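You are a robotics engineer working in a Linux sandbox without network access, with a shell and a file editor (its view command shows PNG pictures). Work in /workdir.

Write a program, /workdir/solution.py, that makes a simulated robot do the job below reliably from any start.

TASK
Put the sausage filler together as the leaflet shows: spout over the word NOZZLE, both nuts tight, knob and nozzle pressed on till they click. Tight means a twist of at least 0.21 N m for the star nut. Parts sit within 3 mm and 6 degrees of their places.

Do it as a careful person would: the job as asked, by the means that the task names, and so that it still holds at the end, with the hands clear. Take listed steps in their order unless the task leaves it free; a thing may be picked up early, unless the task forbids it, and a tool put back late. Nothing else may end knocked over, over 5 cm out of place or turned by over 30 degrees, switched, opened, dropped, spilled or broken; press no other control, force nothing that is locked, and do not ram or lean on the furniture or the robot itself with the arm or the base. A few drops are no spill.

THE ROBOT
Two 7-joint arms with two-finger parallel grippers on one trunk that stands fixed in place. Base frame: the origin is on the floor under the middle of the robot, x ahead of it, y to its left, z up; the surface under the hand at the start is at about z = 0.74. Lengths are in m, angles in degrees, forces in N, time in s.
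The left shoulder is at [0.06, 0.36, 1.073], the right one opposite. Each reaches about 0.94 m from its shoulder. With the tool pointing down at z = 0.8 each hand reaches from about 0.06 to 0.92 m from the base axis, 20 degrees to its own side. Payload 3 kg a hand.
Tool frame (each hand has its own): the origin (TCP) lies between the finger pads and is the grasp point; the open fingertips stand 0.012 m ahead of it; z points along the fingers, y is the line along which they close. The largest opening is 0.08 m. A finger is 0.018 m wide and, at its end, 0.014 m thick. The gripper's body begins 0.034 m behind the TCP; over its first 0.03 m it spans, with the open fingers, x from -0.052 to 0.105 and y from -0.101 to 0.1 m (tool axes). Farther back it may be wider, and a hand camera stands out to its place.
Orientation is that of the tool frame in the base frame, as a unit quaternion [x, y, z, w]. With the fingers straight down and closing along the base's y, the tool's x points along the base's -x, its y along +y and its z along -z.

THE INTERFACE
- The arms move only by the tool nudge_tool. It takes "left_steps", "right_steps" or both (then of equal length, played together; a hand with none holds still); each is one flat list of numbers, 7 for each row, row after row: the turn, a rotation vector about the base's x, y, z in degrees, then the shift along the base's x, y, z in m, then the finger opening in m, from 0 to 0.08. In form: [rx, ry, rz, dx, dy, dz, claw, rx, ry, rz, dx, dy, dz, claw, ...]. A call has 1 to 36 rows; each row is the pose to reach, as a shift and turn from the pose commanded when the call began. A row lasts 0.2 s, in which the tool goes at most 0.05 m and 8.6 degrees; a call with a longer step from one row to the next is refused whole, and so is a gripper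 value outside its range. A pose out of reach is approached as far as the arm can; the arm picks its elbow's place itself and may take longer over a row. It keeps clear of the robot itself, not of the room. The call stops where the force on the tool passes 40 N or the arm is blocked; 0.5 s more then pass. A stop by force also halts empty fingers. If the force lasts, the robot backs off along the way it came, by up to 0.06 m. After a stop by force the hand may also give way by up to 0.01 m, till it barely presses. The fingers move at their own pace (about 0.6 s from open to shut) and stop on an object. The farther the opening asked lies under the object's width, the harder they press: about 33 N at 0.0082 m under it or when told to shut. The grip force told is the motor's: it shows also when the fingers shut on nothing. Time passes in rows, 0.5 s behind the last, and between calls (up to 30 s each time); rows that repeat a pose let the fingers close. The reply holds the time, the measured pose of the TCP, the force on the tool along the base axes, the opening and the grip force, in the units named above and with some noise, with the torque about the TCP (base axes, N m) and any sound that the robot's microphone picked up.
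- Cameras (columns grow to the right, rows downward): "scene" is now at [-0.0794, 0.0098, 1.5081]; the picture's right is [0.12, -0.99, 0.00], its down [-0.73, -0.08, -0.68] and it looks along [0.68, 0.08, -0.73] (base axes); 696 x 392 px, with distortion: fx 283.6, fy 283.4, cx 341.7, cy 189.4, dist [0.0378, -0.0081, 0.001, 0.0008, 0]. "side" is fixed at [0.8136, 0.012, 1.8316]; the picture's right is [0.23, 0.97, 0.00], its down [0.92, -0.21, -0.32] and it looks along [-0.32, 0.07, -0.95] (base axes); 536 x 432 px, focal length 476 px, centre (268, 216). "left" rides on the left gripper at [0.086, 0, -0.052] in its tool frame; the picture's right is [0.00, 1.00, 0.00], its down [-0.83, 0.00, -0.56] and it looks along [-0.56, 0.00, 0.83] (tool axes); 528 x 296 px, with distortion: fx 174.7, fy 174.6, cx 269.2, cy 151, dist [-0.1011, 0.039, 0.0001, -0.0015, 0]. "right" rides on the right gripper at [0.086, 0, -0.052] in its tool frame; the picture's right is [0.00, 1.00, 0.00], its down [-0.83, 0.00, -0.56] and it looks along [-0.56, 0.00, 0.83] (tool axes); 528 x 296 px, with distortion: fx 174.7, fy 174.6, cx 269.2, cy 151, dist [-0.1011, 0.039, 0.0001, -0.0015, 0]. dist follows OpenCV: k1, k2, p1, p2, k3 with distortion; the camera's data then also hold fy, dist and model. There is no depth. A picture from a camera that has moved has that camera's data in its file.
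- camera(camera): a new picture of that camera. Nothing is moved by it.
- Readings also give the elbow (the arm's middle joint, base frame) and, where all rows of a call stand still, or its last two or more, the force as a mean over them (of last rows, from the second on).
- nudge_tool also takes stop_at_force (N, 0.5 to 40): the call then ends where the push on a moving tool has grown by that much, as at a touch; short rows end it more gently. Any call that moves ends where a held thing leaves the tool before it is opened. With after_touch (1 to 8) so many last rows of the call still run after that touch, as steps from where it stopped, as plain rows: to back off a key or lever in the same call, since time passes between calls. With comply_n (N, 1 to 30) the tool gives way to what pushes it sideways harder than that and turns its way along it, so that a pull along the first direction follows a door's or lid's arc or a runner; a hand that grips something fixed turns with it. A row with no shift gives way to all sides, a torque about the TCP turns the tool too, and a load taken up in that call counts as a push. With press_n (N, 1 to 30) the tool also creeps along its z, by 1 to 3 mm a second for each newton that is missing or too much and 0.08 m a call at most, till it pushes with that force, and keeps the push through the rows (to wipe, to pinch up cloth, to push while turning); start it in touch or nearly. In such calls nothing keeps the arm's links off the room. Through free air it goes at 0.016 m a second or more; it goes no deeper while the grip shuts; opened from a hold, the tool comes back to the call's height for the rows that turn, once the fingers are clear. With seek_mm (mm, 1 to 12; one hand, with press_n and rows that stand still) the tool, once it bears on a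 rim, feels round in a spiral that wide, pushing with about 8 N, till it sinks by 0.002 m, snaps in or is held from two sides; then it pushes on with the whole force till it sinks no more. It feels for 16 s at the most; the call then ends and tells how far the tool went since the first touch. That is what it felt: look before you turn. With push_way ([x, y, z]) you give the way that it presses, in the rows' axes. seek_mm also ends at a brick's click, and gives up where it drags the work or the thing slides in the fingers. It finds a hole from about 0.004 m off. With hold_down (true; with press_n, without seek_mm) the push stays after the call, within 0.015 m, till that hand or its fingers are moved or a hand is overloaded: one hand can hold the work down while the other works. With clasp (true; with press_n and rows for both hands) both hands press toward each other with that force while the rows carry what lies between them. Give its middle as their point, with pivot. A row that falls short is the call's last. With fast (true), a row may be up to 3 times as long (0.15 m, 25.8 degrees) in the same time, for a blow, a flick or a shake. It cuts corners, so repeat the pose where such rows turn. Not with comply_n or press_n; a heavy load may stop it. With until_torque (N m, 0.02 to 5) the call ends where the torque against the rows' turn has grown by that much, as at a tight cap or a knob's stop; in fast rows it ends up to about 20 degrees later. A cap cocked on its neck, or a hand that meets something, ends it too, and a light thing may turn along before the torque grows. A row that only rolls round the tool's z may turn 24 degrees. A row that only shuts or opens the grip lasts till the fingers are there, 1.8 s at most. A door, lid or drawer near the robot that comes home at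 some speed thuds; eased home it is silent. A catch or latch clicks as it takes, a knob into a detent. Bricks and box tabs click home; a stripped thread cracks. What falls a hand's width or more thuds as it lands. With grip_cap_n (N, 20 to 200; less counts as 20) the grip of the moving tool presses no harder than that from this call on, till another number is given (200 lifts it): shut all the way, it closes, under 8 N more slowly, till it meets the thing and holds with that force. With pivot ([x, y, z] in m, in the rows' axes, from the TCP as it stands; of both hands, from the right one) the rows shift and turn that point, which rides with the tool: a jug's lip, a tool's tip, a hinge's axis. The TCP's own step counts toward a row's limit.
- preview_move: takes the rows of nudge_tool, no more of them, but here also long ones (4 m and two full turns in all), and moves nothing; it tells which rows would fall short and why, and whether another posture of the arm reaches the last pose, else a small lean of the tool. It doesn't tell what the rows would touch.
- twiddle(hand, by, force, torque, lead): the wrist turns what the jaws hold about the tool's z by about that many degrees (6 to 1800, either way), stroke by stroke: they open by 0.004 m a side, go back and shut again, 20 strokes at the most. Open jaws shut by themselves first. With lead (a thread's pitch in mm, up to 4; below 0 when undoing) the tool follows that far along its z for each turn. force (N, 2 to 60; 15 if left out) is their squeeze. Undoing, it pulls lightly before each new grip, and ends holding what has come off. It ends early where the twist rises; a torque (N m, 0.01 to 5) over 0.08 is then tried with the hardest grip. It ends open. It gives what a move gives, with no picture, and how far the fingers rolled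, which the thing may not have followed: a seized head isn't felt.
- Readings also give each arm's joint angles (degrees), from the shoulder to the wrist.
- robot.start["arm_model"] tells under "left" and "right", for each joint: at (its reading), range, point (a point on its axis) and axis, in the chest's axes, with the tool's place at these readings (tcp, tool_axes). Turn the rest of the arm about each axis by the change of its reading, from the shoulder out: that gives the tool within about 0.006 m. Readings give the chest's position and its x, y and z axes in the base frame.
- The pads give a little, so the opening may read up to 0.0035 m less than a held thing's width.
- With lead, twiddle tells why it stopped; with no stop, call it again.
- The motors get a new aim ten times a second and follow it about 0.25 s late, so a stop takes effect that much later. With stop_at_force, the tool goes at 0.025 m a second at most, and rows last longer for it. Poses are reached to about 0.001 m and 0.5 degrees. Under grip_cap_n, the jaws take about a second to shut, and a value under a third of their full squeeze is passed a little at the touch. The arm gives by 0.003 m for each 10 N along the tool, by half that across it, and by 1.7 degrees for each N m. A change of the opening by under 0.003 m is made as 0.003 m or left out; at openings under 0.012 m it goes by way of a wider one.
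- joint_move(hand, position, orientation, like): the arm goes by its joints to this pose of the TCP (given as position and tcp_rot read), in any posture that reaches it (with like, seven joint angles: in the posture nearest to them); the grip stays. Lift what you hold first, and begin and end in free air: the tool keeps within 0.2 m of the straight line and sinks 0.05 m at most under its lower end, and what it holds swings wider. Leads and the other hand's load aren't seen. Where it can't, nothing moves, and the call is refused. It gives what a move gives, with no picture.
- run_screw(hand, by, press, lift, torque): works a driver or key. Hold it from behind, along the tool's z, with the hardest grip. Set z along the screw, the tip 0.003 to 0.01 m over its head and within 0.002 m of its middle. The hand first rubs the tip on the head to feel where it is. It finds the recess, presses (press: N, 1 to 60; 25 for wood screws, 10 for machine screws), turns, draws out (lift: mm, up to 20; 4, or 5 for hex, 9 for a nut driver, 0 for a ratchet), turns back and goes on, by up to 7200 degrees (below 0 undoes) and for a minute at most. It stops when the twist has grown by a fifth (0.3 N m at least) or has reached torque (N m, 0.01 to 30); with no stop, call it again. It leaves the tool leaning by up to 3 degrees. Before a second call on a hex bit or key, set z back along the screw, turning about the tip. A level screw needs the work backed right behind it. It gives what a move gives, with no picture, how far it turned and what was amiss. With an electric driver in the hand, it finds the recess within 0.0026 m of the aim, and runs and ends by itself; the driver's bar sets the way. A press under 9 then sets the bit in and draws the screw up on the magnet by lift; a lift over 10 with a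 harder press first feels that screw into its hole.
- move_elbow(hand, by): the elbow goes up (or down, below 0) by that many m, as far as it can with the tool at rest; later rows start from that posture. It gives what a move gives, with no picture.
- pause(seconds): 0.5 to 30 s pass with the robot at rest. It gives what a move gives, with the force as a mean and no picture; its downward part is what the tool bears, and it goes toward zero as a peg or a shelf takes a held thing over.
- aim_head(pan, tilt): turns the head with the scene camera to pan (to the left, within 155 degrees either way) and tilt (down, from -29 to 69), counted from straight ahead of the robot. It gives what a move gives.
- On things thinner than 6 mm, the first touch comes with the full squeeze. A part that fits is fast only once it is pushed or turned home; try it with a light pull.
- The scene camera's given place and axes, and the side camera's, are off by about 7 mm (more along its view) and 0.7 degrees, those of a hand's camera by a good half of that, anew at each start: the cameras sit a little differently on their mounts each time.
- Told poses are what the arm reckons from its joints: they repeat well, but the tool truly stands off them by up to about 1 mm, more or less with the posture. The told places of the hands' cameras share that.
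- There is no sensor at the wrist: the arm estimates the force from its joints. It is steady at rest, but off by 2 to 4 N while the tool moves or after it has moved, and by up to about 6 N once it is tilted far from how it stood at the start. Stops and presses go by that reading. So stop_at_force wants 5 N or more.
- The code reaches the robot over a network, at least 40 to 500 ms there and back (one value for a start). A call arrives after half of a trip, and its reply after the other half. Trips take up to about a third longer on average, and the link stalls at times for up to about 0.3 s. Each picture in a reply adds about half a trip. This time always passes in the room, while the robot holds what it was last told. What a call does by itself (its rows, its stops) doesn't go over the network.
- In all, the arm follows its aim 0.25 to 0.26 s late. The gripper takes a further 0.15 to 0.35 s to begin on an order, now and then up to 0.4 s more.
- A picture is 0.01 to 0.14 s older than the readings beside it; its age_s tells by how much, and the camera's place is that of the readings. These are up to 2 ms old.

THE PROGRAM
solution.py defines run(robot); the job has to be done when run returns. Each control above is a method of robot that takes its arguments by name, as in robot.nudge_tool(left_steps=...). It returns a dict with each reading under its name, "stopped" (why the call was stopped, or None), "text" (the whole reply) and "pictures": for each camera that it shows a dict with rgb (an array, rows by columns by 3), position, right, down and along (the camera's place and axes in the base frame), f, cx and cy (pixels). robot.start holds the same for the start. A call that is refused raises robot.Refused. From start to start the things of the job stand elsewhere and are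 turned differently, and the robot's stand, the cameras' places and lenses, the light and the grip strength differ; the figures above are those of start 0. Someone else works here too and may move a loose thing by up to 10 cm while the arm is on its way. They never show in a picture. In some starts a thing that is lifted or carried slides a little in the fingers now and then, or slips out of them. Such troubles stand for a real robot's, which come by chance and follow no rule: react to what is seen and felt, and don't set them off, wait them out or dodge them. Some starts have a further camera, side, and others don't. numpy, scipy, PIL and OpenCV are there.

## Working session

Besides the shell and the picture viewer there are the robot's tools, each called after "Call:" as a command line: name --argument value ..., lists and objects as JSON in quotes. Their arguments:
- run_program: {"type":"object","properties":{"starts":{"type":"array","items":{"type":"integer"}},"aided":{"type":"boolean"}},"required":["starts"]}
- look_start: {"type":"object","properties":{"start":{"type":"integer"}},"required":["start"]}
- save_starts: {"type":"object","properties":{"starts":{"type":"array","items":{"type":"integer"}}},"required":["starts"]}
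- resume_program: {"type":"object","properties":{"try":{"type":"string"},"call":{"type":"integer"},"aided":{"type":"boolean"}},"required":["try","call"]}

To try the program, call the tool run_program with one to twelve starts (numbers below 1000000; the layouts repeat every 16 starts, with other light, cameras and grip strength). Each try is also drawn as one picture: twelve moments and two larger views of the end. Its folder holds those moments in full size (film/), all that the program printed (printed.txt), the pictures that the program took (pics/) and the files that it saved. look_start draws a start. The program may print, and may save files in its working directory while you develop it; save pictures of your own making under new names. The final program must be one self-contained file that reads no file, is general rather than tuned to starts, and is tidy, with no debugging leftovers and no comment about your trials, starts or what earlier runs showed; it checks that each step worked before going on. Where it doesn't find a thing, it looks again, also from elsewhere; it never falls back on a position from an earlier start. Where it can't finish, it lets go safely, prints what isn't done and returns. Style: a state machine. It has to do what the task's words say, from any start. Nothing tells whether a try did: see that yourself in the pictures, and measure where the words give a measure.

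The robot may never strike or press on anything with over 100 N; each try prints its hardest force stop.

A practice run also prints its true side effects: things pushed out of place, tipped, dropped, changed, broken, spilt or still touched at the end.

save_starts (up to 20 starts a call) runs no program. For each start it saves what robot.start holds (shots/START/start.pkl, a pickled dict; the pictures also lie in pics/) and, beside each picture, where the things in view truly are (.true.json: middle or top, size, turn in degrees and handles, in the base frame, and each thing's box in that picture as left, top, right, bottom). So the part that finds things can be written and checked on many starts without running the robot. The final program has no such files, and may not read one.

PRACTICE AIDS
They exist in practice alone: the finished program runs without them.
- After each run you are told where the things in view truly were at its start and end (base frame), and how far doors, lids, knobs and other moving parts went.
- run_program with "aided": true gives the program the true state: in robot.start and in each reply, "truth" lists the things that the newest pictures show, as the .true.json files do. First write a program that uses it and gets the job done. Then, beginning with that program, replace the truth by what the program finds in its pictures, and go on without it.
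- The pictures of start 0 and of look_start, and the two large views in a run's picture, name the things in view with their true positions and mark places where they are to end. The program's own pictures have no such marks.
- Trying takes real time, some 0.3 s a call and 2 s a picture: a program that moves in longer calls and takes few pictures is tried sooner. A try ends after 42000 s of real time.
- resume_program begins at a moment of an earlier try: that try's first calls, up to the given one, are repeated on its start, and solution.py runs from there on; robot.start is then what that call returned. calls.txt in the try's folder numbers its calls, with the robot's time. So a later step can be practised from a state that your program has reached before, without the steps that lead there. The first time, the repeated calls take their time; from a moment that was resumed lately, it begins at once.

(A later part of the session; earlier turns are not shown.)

```bash
cd /workdir && cat src/60_job.py | sed -n 520,660p; cat src/50_worker.py
```

```text
        return self.way_left(nut.pose), heading((inverse(scene.stand.pose) @ nut.pose)[:3, 0])

    def stroke_start(self, arm, nut):
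        """The pose on the nut from which a stroke keeps the fingers away from the plunger's rod."""
        return pose(nut.pose[:3, 3] + EZ * NUT_GRIP, self.scene.stand.pose[:3, :3] @ attitude(STROKE / 2 - 90 * arm.sign))

    def reach_round(self, nut):
        """Brings the open fingers round the nut; gives the arm."""
        arm = min(self.arms, key=lambda arm: arm.awkwardness(self.stroke_start(arm, nut)) + (arm is not self.hand))
        self.travel(arm, raised(self.stroke_start(arm, nut), 0.04), NUT_OPENING)
        self.see_nut(arm, nut)
        self.edge_to(arm, raised(self.stroke_start(arm, nut), 0.02))
        self.edge_to(arm, self.stroke_start(arm, nut))
        return arm

    def run_down(self, nut):
        """Screws the nut down till it stands just over the bar."""
        arm = self.reach_round(nut)
        for _ in range(8):
            left = self.see_nut(arm, nut)[0]
            if left < MM:
                return self.go(arm, raised(arm.pose, 0.04), step=0.015)
            self.go(arm, self.stroke_start(arm, nut), claw=NUT_OPENING)
            self.twiddle(arm, np.clip((left / MM - 0.6) / PITCH * 360, 90, 720))
            nut.pose = pose([*nut.pose[:2, 3], arm.position[2] - NUT_GRIP], nut.pose[:3, :3])
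        raise Setback("the nut doesn't run down")

    def tighten(self, nut):
        """Gives the nut a few strokes with the hardest grip, as long as it follows them; tells whether it turned at all."""
        arm = self.reach_round(nut)
        spin, strokes = self.see_nut(arm, nut)[1], 0
        while strokes < 3:
            start, before = self.stroke_start(arm, nut), spin
            self.go(arm, start, within=0.5 * MM, claw=NUT_OPENING)
            arm.grip(0.0)
            stopped = arm.move(raised(spun(start, STROKE), -PITCH * MM * STROKE / 360), spin=6, until_torque=MOST_TWIST)
            arm.grip(NUT_OPENING)
            left, spin = self.see_nut(arm, nut)
            if stopped or abs(wrap(spin - before, PERIOD["nut"])) < 10:
                if left > 3 * MM:
                    raise Setback("the nut jams over the bar")
                break
            strokes += 1
        self.go(arm, raised(arm.pose, 0.04), step=0.015)
        return strokes > 0

    def screw(self):
        """The first nut stops short of the bar, which it would tilt; then both are tightened by turns till neither gives."""
        self.run_down(self.part)
        nuts = [thing for thing in self.scene.fitted if thing.kind == "nut"] + [self.part]
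        if len(nuts) == 1:
            return self.advance()
        firm = 0
        for nut in nuts * 7:
            firm = 0 if self.tighten(nut) else firm + 1
            if firm == 2:
                return self.advance()
        return State.GIVE_UP

    # ------------------------------------------------------------ trouble and the end

    def recover(self):
        if self.tally("setbacks") > 12:
            return State.GIVE_UP
        if self.scene is None:
            return State.SURVEY
        if self.load and not self.come_out():
            return State.SET_DOWN
        self.come_clear()
        if self.offered or self.part and self.part.fell and flat(self.part.pose[:3, 3] - self.scene.seat(self.step)[:3, 3]) < 0.04:
            return State.CHECK
        if self.part in self.scene.loose and not isinstance(self.trouble, OutOfReach):
            self.part.sure = False
        return State.PLAN

    def come_out(self):
        """Lets the held part go if it is through its seat's mouth, and tells so; else draws it back into free air."""
        self.mind_load()
        load = self.load
        if self.offered and self.on_its_way(load.pose) and self.way_left(load.pose) < self.step.mouth - 3 * MM:
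            self.let_go(-load.arm.pose[:3, 2])
            return True
        way = self.scene.seat(self.step)[:3, 2] if self.offered else EZ
        self.offered = False
        self.feel(load.arm, shifted(load.arm.pose, way * 0.025), 15, 5 * MM)
        self.unbrace()
        return False

    def come_clear(self):
        """Lifts the empty hand that is at work, opening it first if it is shut on something."""
        arm = self.hand
        if arm.opening > arm.claw + 3 * MM and not isinstance(self.trouble, Slip):
            arm.grip(arm.opening + 0.012)
        if arm.position[2] < self.scene.rods_cleared + 0.06:
            self.feel(arm, raised(arm.pose, 0.045), 15, 5 * MM)
        self.unbrace()

    def review(self):
        """With the hands clear, sees that the parts on the outside are still in their seats."""
        scene = self.scene
        views = self.views_of(np.vstack([apply(thing.pose, thing.shape.cloud) for thing in scene.fitted[-5:]]), None, 3)
        self.track_stand(views)
        amiss = []
        for step, part in list(zip(STEPS, scene.fitted[1:]))[-4:]:
            place, score = self.locate(step, part, views)
            if score < 0.7 * SEEN or np.linalg.norm(place[:3, 3] - scene.seat(step)[:3, 3]) > 4 * MM:
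                amiss.append(step.name)
        for arm in self.arms:
            self.park(arm)
        print("Not seen in place: " + ", ".join(amiss) + "." if amiss else "The sausage filler is put together.")
        return State.END

    def give_up(self):
        print("Not done: " + ", ".join(step.name for step in STEPS[self.done:]) + ".")
        for _ in range(4 if self.scene else 0):
            try:
                if self.load and not self.come_out():
                    self.set_down()
                self.come_clear()
                for arm in self.arms:
                    self.park(arm)
                break
            except (Setback, self.rig.robot.Refused) as trouble:
                print(f"give_up: {trouble}")
        return State.END


def run(robot):
    Job(robot).run()
# ---------------------------------------------------------------- moving and looking

BOARD_TOP = 0.752
SEEN = 0.16
TOUCH = 7.0
# For the left hand, mirrored for the right: the spot looked at (from the stand), yaw, tilt, distance and opening.
SURVEY_VIEWS = [((-0.04, 0.34), 0, 20, 0.33, 0.08), ((0.02, 0.36), 45, 15, 0.33, 0.05), ((-0.08, 0.28), -70, 15, 0.33, 0.02),
                ((0.02, 0.08), -50, 20, 0.33, 0.065), ((-0.12, 0.08), 0, 25, 0.31, 0.035), ((0.0, 0.12), 0, 0, 0.37, 0.08)]


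class Setback(Exception):
    """Something went other than planned, so that the hands have to come clear and look again."""


class OutOfReach(Setback):
    """The hand met nothing, but can't get to where it was sent."""


class Slip(Setback):
    """The hand has lost its part."""


class Load:
    """A part in a hand: its pose in the tool's frame and the opening at which it is held."""

    def __init__(self, arm, part, held):
        self.arm, self.part, self.held, self.width = arm, part, held, arm.opening
        self.source, self.slips = arm.pose, arm.rig.slips
        self.best, self.landings = 1.0, 0
        part.held = True

    @property
    def pose(self):
        return self.arm.pose @ self.held

    @property
    def lost(self):
        return self.arm.opening < 0.4 * self.width or self.arm.rig.slips > self.slips


class Worker:
    """Moves the arms through the scene and keeps the scene up to date from what they see."""

    def __init__(self, robot):
        self.rig = Rig(robot)
        self.arms = self.rig.arms
        self.hand = self.arms[0]
        self.scene = self.load = None

    # ------------------------------------------------------------ moving

    def other(self, arm):
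        return self.arms[arm is self.arms[0]]

    def mind_load(self):
        if self.load and self.load.lost:
            part = self.load.part
            part.pose = self.load.pose
            part.held, self.load = False, None
            self.scene.drop(part)
            raise Slip(f"the {part.kind} slipped out of the fingers")

    def go(self, arm, *targets, within=3 * MM, **options):
        """Moves through free air."""
        stopped = arm.move(*targets, **options)
        self.mind_load()
        if not stopped and not arm.at(targets[-1], within) and np.linalg.norm(arm.position - targets[-1][:3, 3]) < 0.02:
            stopped = arm.move(targets[-1], **options)
            self.mind_load()
        if stopped:
            if self.scene:
                self.scene.stand.sure = False
                self.scene.struck_at = np.clip(arm.position[2], self.scene.struck_at, self.scene.rods_cleared)
            raise Setback(f"the {arm.side} hand met something")
        if not arm.at(targets[-1], 8 * MM):
            raise OutOfReach(f"the {arm.side} hand can't reach that far")

    def edge_to(self, arm, target):
        """Moves exactly to the target among things, slowly enough to stop at a touch."""
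        self.go(arm, target, within=0.3 * MM, step=5 * MM, spin=3, stop_at_force=10)

    def feel(self, arm, target, force=TOUCH, step=1.5 * MM):
        """Creeps toward the target; tells whether something stopped the hand."""
        stopped = arm.move(target, step=step, spin=2, stop_at_force=force)
        self.mind_load()
        return bool(stopped)

    def travel(self, arm, goal, claw=None, busy=()):
        """Goes to the goal over everything in the scene, with the other arm out of the way unless it is busy."""
        if not busy:
            self.park(self.other(arm))
            self.hand = arm
        self.cross(arm, goal, claw, busy)

    def cross(self, arm, goal, claw=None, busy=()):
        load = self.load if self.load and self.load.arm is arm else None
        arm.claw = arm.claw if claw is None else claw
        if self.scene is None:
            route = [raised(arm.pose, max(1.05 - arm.position[2], 0)), goal, goal]
        else:
            planner = Planner(self.scene, self.arms, load and load.part, busy)
            route = planner.route(arm, goal, [load_box(load.part, load.held)] if load else [])
        if route is None:
            raise OutOfReach(f"the {arm.side} hand has no free way")
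        self.go(arm, *route[:-1])
        if route[-2][2, 3] > goal[2, 3] + 0.1 * MM:
            self.go(arm, goal, step=0.015)

    def park(self, arm, busy=()):
        aside = pose(PARKED * (1, arm.sign, 1), attitude())
        if not arm.at(aside, 0.02):
            self.cross(arm, aside, busy=busy)
            arm.unwind()

    def let_go(self, way=EZ):
        """Opens the hand and draws it back along the way."""
        arm, part = self.load.arm, self.load.part
        opening, part.pose = self.load.width + PLAY * 0.7, self.load.pose
        part.held, self.load = False, None
        arm.grip(opening)
        if self.feel(arm, shifted(arm.pose, way * 0.045), 12, 5 * MM):
            raise Setback(f"the {arm.side} hand caught on something")

    # ------------------------------------------------------------ looking over the whole place

    def glimpse_stand(self):
        """Roughly where the stand is, by the head's camera."""
        views = [View(self.rig.readings["pictures"][camera]) for camera in ("scene", "left", "right")]
        for arm in self.arms:
            self.park(arm)
        for pan in (0, 25, -25):
            self.rig.call("aim_head", pan=pan, tilt=48)
            views.append(View(self.rig.call("camera", camera="scene")["pictures"]["scene"]))
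            score, stand = rough_stand(views, BOARD_TOP)
            if score > 0.3:
                return stand
        raise Setback("the stand is nowhere to be seen")

    def sweep(self, stand):
        """Views of the whole board, a group for each arm."""
        groups = []
        for arm in self.arms:
            groups.append([])
            self.park(self.other(arm))
            for (x, y), yaw, tilt, distance, opening in SURVEY_VIEWS:
                tool = looking_at(stand[:3, 3] + [x, y * arm.sign, 0.022], attitude(yaw * arm.sign, tilt), distance)
                if self.scene is None:
                    self.go(arm, tool, claw=opening)
                else:
                    self.cross(arm, raised(tool, 0.03), OPEN)
                groups[-1].append(arm.look())
        return groups

    def calibrate(self, groups):
        """Learns how the hands' cameras sit and what they make of grey; gives the stand's pose."""
        mounts = [rough_mount(views[:3]) for views in groups]
        for mount, views in zip(mounts, groups):
            for view in views:
                view.remount(mount)
        near = [view for views in groups for view in views[3:5]]
        stand = rough_stand(near, BOARD_TOP)[1]
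        stand = search(SHAPES["stand"], [spun(stand, yaw) for yaw in range(-4, 5, 2)], near,
                       lattice((6 * MM, 2 * MM), (6 * MM, 2 * MM), (12 * MM, 3 * MM)))[0]
        mounts, stand = calibrate(groups, mounts, stand)
        if agreement(SHAPES["stand"], stand, near) < SURE:
            raise Setback("the stand doesn't show clearly")
        band = lattice((0.085, 0.005), (0.12, 0.005), (0, 1))
        band = apply(stand, band[np.max(np.abs(band[:, :2]) - SHAPES["stand"].high[:2], 1) > 0.01])
        for arm, mount in zip(self.arms, mounts):
            arm.mount = mount
        self.balance(groups, band)
        return facing_the_word(near, stand)

    def balance(self, groups, points):
        """Takes the colour at these points of the board for each camera's grey."""
        for arm, views in zip(self.arms, groups):
            arm.grey = views[0].grey + np.median(np.vstack([view.tones(points[view.sees(points)]) for view in views]), 0)
            for view in views:
                view.grey = arm.grey.astype(np.float32)

    def take_stock(self, groups, stand):
        """Builds the scene from the survey's views."""
        views = groups[0] + groups[1]
        board = find_board(views, stand)
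        board = spun(board, 180) if board[0, 0] < 0 else board
        self.balance(groups, apply(board, lattice((0.14, 0.02), (0.4, 0.02), (0, 1))))
        scene = Scene(board, find_leaflet(groups[0][3:] + groups[1][3:], board), stand)
        mosaic = Mosaic(views, *scene.bounds)
        for kind in [*list(LOOKS)[1:], "nut"]:
            place, score = find(kind, mosaic, scene, scene.others())
            thing = Thing(kind, scene.grounded(kind, place) if score > SEEN else None)
            thing.sure = score > SURE and thing.tilt < 25
            if kind == "holder":
                scene.fixtures += [thing] * bool(score > SEEN)
            else:
                scene.loose.append(thing)
            if f"{kind} rests" in SHAPES and thing.pose is not None and place[2, 3] > scene.board_top + 4 * MM:
                axes = place if kind == "bar" else board
                scene.fixtures.append(Thing(f"{kind} rests", pose([*place[:2, 3], scene.board_top], axes[:3, :3])))
        return scene

    # ------------------------------------------------------------ looking at one thing

    def views_of(self, points, part, count):
        """New views of these points of the part, from different sides."""
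        views, points = [], points[::len(points) // 40 + 1]
        for arm, tool in Planner(self.scene, self.arms).viewpoints(points, self.scene.others(part), count):
            try:
                self.travel(arm, tool, OPEN)
            except OutOfReach:
                continue
            views.append(arm.look())
        return views

    def look_closely(self, part):
        """Looks for a loose part round where it was last seen; tells whether it showed."""
        if part.pose is None:
            return False
        scene = self.scene
        centre = np.r_[part.middle[:2], scene.board_top + 0.02 if part.fell else min(part.middle[2], part.pose[2, 3] + 0.01)]
        for _ in range(2):
            spread = 0.06 if part.fell else 0.01
            views = self.views_of(centre + lattice((spread, spread), (spread, spread), (0, 1)), part, 3 + part.fell)
            if not views:
                return False
            others = scene.others(part)
            found = [settle(part.kind, part.pose, views, others)]
            if found[0][1] < SURE:
                found.append(find(part.kind, Mosaic(views, centre - 0.16, centre + 0.16), scene, others))
            if part.fell and max(score for _, score in found) < SURE:
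                found += [settle(part.kind, guess, views, others) for guess in perched(part, centre, views[:3], scene)]
            place, score = max(found, key=lambda candidate: candidate[1])
            if score < SEEN:
                return False
            part.pose = scene.grounded(part.kind, place)
            if flat(part.middle - centre) < 0.04 and not part.fell:
                break
            centre, part.fell = np.r_[part.middle[:2], min(part.middle[2], part.pose[2, 3] + 0.01)], False
        part.pose = robot_side_up(part)
        part.sure = score > 1.5 * SEEN
        return part.sure

    def look_everywhere(self, part, mistaken):
        """Takes the likeliest place on the whole board for the part's, other than the mistaken ones."""
        groups = self.sweep(self.scene.stand.pose)
        views = groups[0] + groups[1]
        self.track_stand(views)
        part.fell = False
        part.pose = find(part.kind, Mosaic(views, *self.scene.bounds), self.scene,
                         self.scene.others(part) + [(part.shape, place) for place in mistaken])[0]

    def follow(self, part, views, least):
        """Refines a loose part's place; tells whether the newest view still shows it there, at least so well."""
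        others = self.scene.others(part)
        prior = leeway([3 * MM, 3 * MM, 0.02 * MM], [0.02, 0.02, 5]) if part.square else leeway([3 * MM, 3 * MM, 0.7 * MM], 4)
        place = fit(part.shape, part.pose, views, prior, others)
        nearby = search(part.shape, [part.pose], views[-1:], lattice((0.02, 0.001), (0.02, 0.001), (0, 1)), others)[0]
        score, rival = (agreement(part.shape, t, views[-1:], others) for t in (place, fit(part.shape, nearby, views[-1:], prior, others)))
        part.sure = score > max(least, 0.8 * rival)
        if part.sure:
            part.pose = place
        return part.sure

    def notice_changes(self, view, part):
        """Doubts the other loose parts that this view should show clearly and doesn't."""
        for thing in self.scene.loose:
            if thing is not part and thing.sure and flat(thing.middle - part.middle) < 0.25:
                others = self.scene.others(thing)
                if view.sees(apply(thing.pose, thing.shape.cloud), others).mean() > 0.8:
                    place = fit(thing.shape, thing.pose, [view], leeway([2 * MM, 2 * MM, MM], [0.1, 0.1, 3]), others, most=120)
                    thing.sure = merit(thing.kind, place, [view], others) > 0.6 * SEEN

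    def track_stand(self, views):
        """Refines the place of the stand with all that is on it; tells whether the views show it there."""
        scene = self.scene
        filler = Assembly([(thing.shape, thing.pose) for thing in scene.fitted])
        others = scene.others(*scene.fitted)
        slid = search(filler, [spun(scene.stand.pose, yaw) for yaw in range(-9, 10, 3)], views,
                      lattice((0.022, 0.002), (0.022, 0.002), (0, 1)), others, 50)[0]
        place, slid = (fit(filler, guess, views, leeway([3 * MM, 3 * MM, 0.3 * MM], [0.02, 0.02, 2]), others)
                       for guess in (scene.stand.pose, slid))
        score, rival = (agreement(filler, t, views, others) for t in (place, slid))
        if rival > 1.1 * score:
            place, score = slid, rival
        scene.stand.sure = score > 0.3
        if scene.stand.sure:
            scene.move_stand(place)
        return scene.stand.sure

    def refind_stand(self):
        """Looks for the stand afresh, taking it to be turned by less than a right angle."""
        scene = self.scene
        groups = self.sweep(scene.stand.pose)
        near = groups[0][3:] + groups[1][3:]
        score, place = rough_stand(near, scene.board_top)
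        if score > 0.1:
            scene.move_stand(max(place, spun(place, 180), key=lambda t: t[:3, 0] @ scene.stand.pose[:3, 0]))
        return self.track_stand(near)

    def see_load(self, view):
        """Refines how the held part sits in the hand, where it may have slid or turned between the pads."""
        load, axes = self.load, view.tool[:3, :3]
        shape, others = load.part.shape, self.scene.others(load.part)
        expected = view.tool @ load.held
        pads = inverse(load.held)[:3, 3]

        def fitted(guess, degrees):
            place = fit(shape, guess, [view], leeway([2 * MM, MM, MM], degrees, axes), others, pivot=pads)
            return agreement(shape, place, [view], others), place

        score, place = fitted(expected, [0.5, 1, 3])
        if score < 0.9 * load.best:
            guesses = [turned(expected, turn(axes[:, 1], tilt), view.tool[:3, 3]) for tilt in range(-30, 31, 3)]
            shifts = lattice((9 * MM, MM), (0, 1), (12 * MM, MM)) @ axes.T
            slid = max((fitted(guess, [1, 3, 3]) for guess in search(shape, guesses, [view], shifts, others)[:4]),
                       key=lambda found: found[0])
            if slid[0] > 1.1 * score:
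                score, place = slid
        load.best = max(load.best, score) if load.best < 1 else score
        load.held, load.part.pose, view.carried = inverse(view.tool) @ place, place, [(shape, place)]
        return score
```

```bash
cd /workdir && cat src/45_plan.py
```

```text
# ---------------------------------------------------------------- steps and grips

# A part's seat on its base. Along its way in, counted back from the seat: where it is clear of everything,
# where it enters and where the hand lets go; and the push (N) that seats it.
Step = namedtuple("Step", "name kind base seat clear mouth short push")
STEPS = [
    Step("outlet head", "head", "stand", at_mm(0, 0, 16), 12 * MM, 4 * MM, 0, 8),
    Step("sealing ring", "ring", "head", at_mm(0, 0, 33.5), 14 * MM, 14 * MM, 12.5 * MM, 0),
    Step("barrel", "barrel", "head", at_mm(0, 0, 38.5), 9 * MM, 9 * MM, 0, 14),
    Step("plunger", "plunger", "barrel", at_mm(0, 0, 0), 105 * MM, 105 * MM, 0, 28),
    Step("cross bar", "bar", "stand", at_mm(0, 0, 159.5), 62 * MM, 29 * MM, 0, 0),
    Step("guide bush", "bush", "plunger", at_mm(0, 0, 107), 60 * MM, 60 * MM, 0, 22),
    Step("right star nut", "nut", "stand", at_mm(0, -ROD_Y, 171.5), 17 * MM, 17 * MM, 7.3 * MM, 0),
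    Step("left star nut", "nut", "stand", at_mm(0, ROD_Y, 171.5), 17 * MM, 17 * MM, 7.3 * MM, 0),
    Step("knob", "knob", "plunger", at_mm(0, 0, 154.3), 13 * MM, 13 * MM, 0, 28),
    Step("nozzle", "nozzle", "head", at_mm(-40, 0, 18.5, turn(EY, -90)), 16 * MM, 16 * MM, 0, 28),
]

# In mm: the height on the part's axis that the pads take, how far the TCP stays behind it,
# how far it lies aside along the closing line, and the part's width there.
Grip = namedtuple("Grip", "height back aside width")
GRIPS = {"head": Grip(43, 5, 32.5, 5), "ring": Grip(5, 9.5, 26.5, 7), "barrel": Grip(95, 3, 0, 60),
         "plunger": Grip(158, 2, 0, 10), "bar": Grip(8, 7, 0, 36), "bush": Grip(18, 9, 0, 28), "nut": Grip(15, 8, 0, 31),
         "knob": Grip(20.5, 2, 0, 43), "nozzle": Grip(19.5, 4, 0, 26)}
RIGHTING_GRIPS = {"head": [Grip(40, 0, 0, 69)], "plunger": [Grip(42, 0, 0, 10)], "bush": [Grip(15, 0, 0, 28)],
                  "nozzle": [GRIPS["nozzle"], Grip(44, 0, 0, 19), Grip(58, 0, 0, 16)]}
# In mm: the height on the part at which the fingertips can press it home, and their opening for that.
BEARINGS = {"head": (47, 52), "ring": (5, 25), "barrel": (105, 44), "plunger": (167, 0), "bar": (12, 0), "bush": (20, 14),
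            "nut": (22, 0), "knob": (30, 0), "nozzle": (85, 0)}
BAR_OFF_CENTRE = 35.0
PLAY = 19 * MM
HOVER = 0.06
AMPLE = 4 * MM
RUN_UP, LONGEST_SHOVE = 7 * MM, 0.05
# Where a fingertip can bear on the lying nozzle's cone: the height and the radius there.
CONE = 30 * MM, 11 * MM
NEVER = math.inf

Grasp = namedtuple("Grasp", "pose width cost")
Plan = namedtuple("Plan", "cost arm grasp direct room")
Shove = namedtuple("Shove", "cost arm tool opening shift")


def grasp_of(grip, spin, lean=0.0, along=0.0):
    """A grasp, with the tool's pose in the part's frame."""
    tool = spun(np.eye(4), spin) @ at_mm(along, grip.aside, grip.height, attitude(0, lean)) @ at_mm(0, 0, -grip.back)
    return Grasp(tool, grip.width * MM, 0.0)


def all_round(kind, grip, step=15):
    """The grip, on either side for a wall, with the spins from which the part can be taken."""
    spins = (90, -90) if kind == "bar" else range(-90, 270, 36 if kind == "nut" else step)
    return itertools.product(dict.fromkeys([grip, grip._replace(aside=-grip.aside)]), spins)


def fitting_grasps(part):
    """The grasps with which the part can go straight into its seat."""
    grip = GRIPS[part.kind]
    if part.kind == "nozzle":
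        return [grasp_of(grip, heading(part.pose[2, :3]), lean) for lean in (62, 65, 68)] if part.tilt > 60 else []
    if part.tilt > 25:
        return []
    if part.kind == "bar":
        return [grasp_of(grip, spin, lean, BAR_OFF_CENTRE)._replace(cost=lean / 5) for spin in (90, -90) for lean in (0, 10)]
    return [grasp_of(*way, lean) for lean in ((0, 15, -15) if part.kind == "plunger" else (0,)) for way in all_round(part.kind, grip)]


def plumb_grasps(part):
    """Grasps with the hand about upright for a part that leans on something; the pads will turn it square."""
    grasps, grip = [], GRIPS[part.kind]
    for way, lean in itertools.product(all_round(part.kind, grip, 5), (0, 5, -5)):
        grasp = grasp_of(*way)
        pads = apply(grasp.pose, EZ * grip.back * MM)
        tool = turned(grasp.pose, swing(-EZ, -part.pose[2, :3]), pads)
        grasps.append(Grasp(turned(tool, turn(tool[:3, 1], lean), pads), grasp.width, 1 + abs(tool[2, 1]) * 10))
    return grasps


def relay_grasps(part):
    """The grasps with which the part can be stood up or laid down elsewhere."""
    grasps, up = plumb_grasps(part) if 3 < part.tilt < 35 else [], part.pose[2, :3]
    if part.tilt < 25:
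        grip = GRIPS[part.kind]._replace(height=78, width=14) if part.kind == "nozzle" else GRIPS[part.kind]
        variants = [(0, -25), (0, 0), (0, 25)] if part.kind == "bar" else [(0, 0)] if grip.aside else [(0, 0), (20, 0), (-20, 0)]
        return grasps + [grasp_of(*way, *variant) for way in all_round(part.kind, grip) for variant in variants]
    for grip, back, spin, lean in itertools.product(RIGHTING_GRIPS.get(part.kind, [GRIPS[part.kind]]), (2, 5, 8), (0, 180),
                                                    (-15, 0, 15, 25, 31, 38, 45, 52)):
        grasp = grasp_of(grip._replace(back=back), heading(up) + spin, (lean - part.tilt) if spin else (part.tilt - lean))
        for skew in (0, -20, 20, -35, 35, -45, 45) if part.kind == "nozzle" and lean < 20 else (0,):
            grasps.append(Grasp(turned(grasp.pose, turn(up, skew), EZ * grip.height * MM),
                                grasp.width + abs(skew) * 0.4 * MM, back / 6 + abs(skew) / 10 + (grip.width < 20)))
    return grasps


def held_by(grasp):
    """The part's pose in the tool's frame once the pads have turned it square to them."""
    held = inverse(grasp.pose)
    return turned(held, swing(held[:3, 2], held[:3, 2] * (1, 0, 1)), np.zeros(3))


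def aligned(kind, seat, held, rotation):
    """The tool's pose that has the held part at its seat, as near to the rotation as the part's symmetry allows."""
    m = seat[:3, :3].T @ rotation @ held[:3, :3]
    spin = math.degrees(math.atan2(m[1, 0] - m[0, 1], m[0, 0] + m[1, 1]))
    if kind in ("head", "bar"):
        spin -= wrap(spin, PERIOD[kind])
    return spun(seat, spin) @ inverse(held)


def load_box(part, held):
    return held @ pose(part.shape.middle), (part.shape.high - part.shape.low) / 2


def ridge(heights):
    """The indices of the corners of a string drawn taut over the heights."""
    corners = []
    for k, height in enumerate(heights):
        while len(corners) > 1 and heights[corners[-1]] < np.interp(corners[-1], (corners[-2], k), (heights[corners[-2]], height)) + 1e-6:
            corners.pop()
        corners.append(k)
    return corners


class Planner:
    """Chooses arms, grips and ways for handling one part, clear of everything else in the scene."""

    def __init__(self, scene, arms, part=None, busy=()):
        self.scene, self.arms, self.part = scene, arms, part
        rests = [thing for thing in scene.fixtures if part and thing.kind == f"{part.kind} rests" and not part.held
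                 and part.tilt < 3 and flat(thing.middle - part.middle) < 0.01]
        self.cloud = np.vstack([scene.cloud(part, *rests), *(wires(arm.boxes(arm.pose, arm.opening)) for arm in busy)])
        self.known = {}

    def room(self, boxes):
        """How far the boxes stay from the things, and from the board and the table."""
        edges = wires(boxes)
        near = np.all((self.cloud > edges.min(0) - 0.05) & (self.cloud < edges.max(0) + 0.05), 1)
        return min(gap(self.cloud[near], boxes), gap(edges, self.scene.walls)), gap(edges, self.scene.floors)

    def strain(self, arm, tool, opening, lift=HOVER):
        """The cost of coming down to this pose: low with room and reach to spare, NEVER without."""
        key = (arm.side, opening, lift, (np.round(tool, 4) + 0.0).tobytes())
            self.known[key] = NEVER
            slack = min(arm.slack(tool), arm.slack(raised(tool, lift)),
                        arm.slack(raised(tool, self.scene.rods_cleared + 0.02 - tool[2, 3])) + 5 * MM)
            if slack > 0:
                room, floor = self.room(arm.boxes(tool, opening))
                if min(room, floor) > 0.5 * MM:
                    room = min(room, self.room(arm.boxes(raised(tool, 0.03), opening))[0])
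                if min(room, floor) > 0.5 * MM:
                    self.known[key] = (20 * MM / min(room + 2 * MM, 20 * MM) + 3 * MM / min(floor + MM, 4 * MM)
                                       + max(0.04 - slack, 0) / 0.015 + arm.awkwardness(tool))

    def pick_cost(self, arm, grasp):
        if gap(self.part.shape.cloud, placed(grasp.pose, HAND_BOXES)) < 2 * MM:
            return NEVER
        tool = self.part.pose @ grasp.pose
        failures = sum(1 if turn_between(tool, tried) < 20 else 0.3 for hand, tried in self.part.failed if hand is arm)
        return (grasp.cost + angle(tool[:3, 2], -EZ) / 15 + 3 * failures
                + self.strain(arm, tool, min(grasp.width + PLAY, OPEN)))

    def seating(self, arm, step, held):
        """The cost and the tool's pose for bringing the part, held like this, into its seat."""
        if step.kind == "nut" and angle(held[:3, 2], -EZ) > 5:
            return NEVER, None
        seat = self.scene.seat(step)
        seat = shifted(seat, seat[:3, 2] * step.short)
        yaws = [0] if step.kind == "nozzle" else range(0, 360, 15)
        tools = [aligned(step.kind, seat, held, self.scene.stand.pose[:3, :3] @ attitude(yaw)) for yaw in yaws]
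        opening = GRIPS[step.kind].width * MM + PLAY * 0.6
        lift = 0.06 if step.kind == "nozzle" else max(step.clear - step.short + 0.02, self.scene.rods_cleared - seat[2, 3])
        return min(((self.strain(arm, tool, opening, lift), tool) for tool in tools), key=lambda found: found[0])

    def spots(self):
        """Places on the board that both arms reach and that have free room round them, the best first."""
        points = apply(self.scene.board, lattice((0.12, 0.02), (0.36, 0.02), (0, 1)))
        room = cKDTree(self.scene.cloud(self.part)[:, :2]).query(points[:, :2])[0]
        reach = [min(arm.slack(pose(point + EZ * 0.1, DOWN)) for arm in self.arms) for point in points]
        worth = (np.minimum(room, 0.08) + np.minimum(self.scene.within_board(points), 0.06) + np.clip(reach, -0.02, 0.03)
                 - 0.03 * np.linalg.norm(points - self.part.middle, axis=1))
        chosen = []
        for k in np.argsort(-worth):
            if room[k] > self.part.shape.high[0] + 0.015 and all(flat(points[k] - other) > 0.08 for other in chosen):
                chosen.append(points[k])
        return chosen[:3]

    def put_down(self, arm, held, width, spots):
        """The cost and the tool's pose for setting the held part on the board: upright, or else lying toward the robot."""
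        part, best = self.part, (NEVER, None)
        axis, lying = DOWN @ held[:3, 2], float(np.clip(part.tilt, 60, 95))
        for tilt, extra in [(95, 0)] if part.kind == "nozzle" else [(0, 0), (lying, 12)]:
            wanted = turn(EZ, heading(axis)) @ turn(EY, tilt) @ EZ
            full = angle(axis, wanted)
            for lean, (rank, spot), yaw in itertools.product(
                    sorted({min(full, most) for most in (62, 52, 45, 38, 31, 25)}, reverse=True), enumerate(spots), range(0, 360, 30)):
                if full - lean > (0.1 if part.shape.high[2] > 0.1 else 16):
                    continue
                rotation = turn(EZ, yaw) @ (turn(np.cross(axis, wanted), lean) @ DOWN if lean > 0.1 else DOWN)
                cost = extra + (full - lean) / 4 + lean / 20 + rank / 2 + (angle(rotation @ held[:3, 2], -EX) / 15 if tilt else 0)
                if cost + 1.7 < best[0]:
                    points = apply(pose(rotation=rotation) @ held, part.shape.cloud)
                    tool = pose(spot - np.r_[(points.min(0) + points.max(0))[:2] / 2, points[:, 2].min()], rotation)
                    if self.room([load_box(part, tool @ held)])[0] > 8 * MM:
                        cost += self.strain(arm, tool, min(width + PLAY, OPEN))
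                        best = min(best, (cost, tool), key=lambda found: found[0])
        return best

    def plan(self, step, direct):
        """The cheapest way to take the part up, either to fit it or to set it down better; None where there is none."""
        best = None
        spots = [] if direct else self.spots()
        grasps = fitting_grasps(self.part) if direct else relay_grasps(self.part)
        picks = [(self.pick_cost(arm, grasp), arm, grasp) for arm in self.arms for grasp in grasps]
        for cost, arm, grasp in sorted(picks, key=lambda pick: pick[0]):
            if cost + 2 >= (best.cost if best else NEVER):
                break
            held = held_by(grasp)
            cost += (self.seating(arm, step, held) if direct else self.put_down(arm, held, grasp.width, spots))[0]
            if cost < (best.cost if best else NEVER):
                room = self.room(arm.boxes(self.part.pose @ grasp.pose, min(grasp.width + PLAY, OPEN)))[0]
                best = Plan(cost, arm, grasp, direct, room)
        return best

    def pushers(self):
        """Ways to push the lying nozzle along: with the shut fingers behind an end, or with one open finger on its cone."""
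        part, ways = self.part, []
        floor, axis = apply(part.pose, part.shape.cloud)[:, 2].min(), heading(part.pose[:3, 2])
        for side, skew, lean in itertools.product((90, -90), range(-20, 21, 10), range(-30, 31, 5)):
            cost, rotation, along = abs(skew) / 12 + abs(lean) / 10, attitude(axis + side + skew, lean), level(axis + skew)
            for end, sign in ((0, 1), (part.shape.high[2], -1)):
                tips = np.r_[apply(part.pose, EZ * end)[:2], floor + (3.5 + abs(lean) / 7) * MM] - sign * along * (0.015 + RUN_UP)
                ways.append((cost, pose(tips, rotation) @ pose(-EZ * FINGERTIP), 0.0, sign * level(axis)))
            for opening, roll in itertools.product((0.045, OPEN), (0, 10)):
                centre = apply(part.pose, EZ * CONE[0])
                tool = pose(centre - along * opening / 2, rotation) @ pose(-EZ * (FINGERTIP + CONE[1]))
                ways.append((cost + 3 + roll / 10, turned(tool, turn(np.cross(along, EZ), roll), centre), opening, -level(axis)))
        return [Shove(cost + self.strain(arm, tool, opening), arm, tool, opening, way)
                for arm in self.arms for cost, tool, opening, way in ways]

    def shove(self):
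        """The cheapest push that takes the nozzle from a tight place toward one where it can be gripped, or None."""
        part, best = self.part, Shove(NEVER, None, None, None, None)
        body, things = apply(part.pose, part.shape.cloud), cKDTree(self.cloud)
        grasps = [grasp_of(GRIPS[part.kind], heading(part.pose[2, :3]) + spin, sign * (part.tilt - lean))
                  for spin, sign in ((0, 1), (180, -1)) for lean in (0, 38)]

        def free(shift):
            points = body + shift
            return min(gap(points, self.scene.walls), things.query(points)[0].min(), gap(points + EZ * 6 * MM, self.scene.floors))

        least = min(free(np.zeros(3)), 3 * MM) - 2 * MM
        for push, aside in itertools.product(sorted(self.pushers(), key=lambda push: push.cost)[:100], range(-30, 31, 5)):
            way = turn(EZ, aside) @ push.shift
            for length in np.arange(0.02, 0.3, 0.02):
                cost = push.cost + abs(aside) / 6 + length / 0.04
                if (cost >= best.cost or free(way * length) < least
                        or self.strain(push.arm, shifted(push.tool, way * length), push.opening) == NEVER):
                    break
                if any(self.strain(arm, shifted(part.pose, way * (length - 0.015)) @ grasp.pose, grasp.width + PLAY) < 6
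                       for arm in self.arms for grasp in grasps):
                    best = push._replace(cost=cost, shift=way * (min(length, LONGEST_SHOVE) + RUN_UP))
        return best if best.arm else None

    def bearing(self, step):
        """The arm, its pose and its opening for pressing the part home with the fingertips."""
        height, opening = BEARINGS[step.kind]
        place = self.part.pose
        if step.kind == "nozzle":
            tools = [pose(apply(place, EZ * (height + 9) * MM), attitude(heading(place[:3, 2]) + yaw)) for yaw in (0, 180)]
        else:
            aside = BAR_OFF_CENTRE * (step.kind == "bar")
            tools = [place @ at_mm(0, side * aside, height + FINGERTIP / MM, attitude(yaw))
                     for side in (1, -1) for yaw in range(0, 360, 15)]
        cost, arm, tool = min(((self.strain(arm, tool, opening * MM), arm, tool) for arm in self.arms for tool in tools),
                              key=lambda found: found[0])
        return (arm, tool, opening * MM) if cost < NEVER else None

    def viewpoints(self, points, others, count):
        """An arm and up to so many poses from which it sees the points past the others, from different sides."""
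        found, chosen, centre = [], [], points.mean(0)
        lowest = self.scene.unknown_top() + FINGERTIP + 0.015
        for arm, distance, tilt, yaw in itertools.product(self.arms, (0.2, 0.26, 0.33), (5, 30), range(0, 360, 30)):
            tool = looking_at(centre, attitude(yaw, tilt), distance)
            if arm.slack(tool) > 0.015 and tool[2, 3] > lowest:
                share = in_sight(points, apply(tool, CAMERA[:3, 3]), others).mean()
                found += [(distance * 20 + arm.awkwardness(tool) - 5 * share, arm, tool)] * bool(share > 0.1)
        for _, arm, tool in sorted(found, key=lambda view: view[0]):
            ray = apply(tool, CAMERA[:3, 3]) - centre
            if len(chosen) < count and all(hand is arm and angle(ray, other) > 25 for hand, _, other in chosen):
                if min(self.room(arm.boxes(tool, OPEN))) > 0.03 and self.route(arm, tool):
                    chosen.append((arm, tool, ray))
        return [(arm, tool) for arm, tool, _ in chosen]

    def route(self, arm, goal, load=()):
        """Waypoints to the goal: up, across as low as there is room, and down. None where there is no such way."""
        start = arm.pose
        stops = [start] + arm.line(start, goal, 0.03, 12)
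        low, least = min(start[2, 3], goal[2, 3]), min(arm.slack(start), 0) - 6 * MM
        if flat(goal[:3, 3] - start[:3, 3]) > 0.06:
            sag = max([FINGERTIP, *(start[2, 3] - wires(placed(start, load))[:, 2] if load else [])])
            low = self.scene.loose_top(self.part) + sag + 0.015

        def height_for(stop):
            best = (6 * MM, None)
            for height in np.arange(low, 1.25, 0.015):
                tool = raised(stop, height - stop[2, 3])
                if arm.slack(tool) > least:
                    room = min(self.room(arm.boxes(tool, max(arm.claw, arm.opening)) + placed(tool, load)))
                    best = max(best, (room, height), key=lambda found: found[0])
                    if room > 0.025:
                        break
            return best[1]

        needs = [height_for(stop) for stop in stops]
        if None in needs:
            return None
        needs = [max(needs[max(k - 1, 0):k + 2]) for k in range(len(needs))]
        needs[0], needs[-1] = max(needs[0], start[2, 3]), max(needs[-1], goal[2, 3])
        corners = ridge(needs)
        heights = np.interp(range(len(stops)), corners, [needs[k] for k in corners])
        tools = [raised(stop, height - stop[2, 3]) for stop, height in zip(stops, heights)]
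        return [tools[k] for k in corners] + [goal] if min(map(arm.slack, tools)) > least - 6 * MM else None
```

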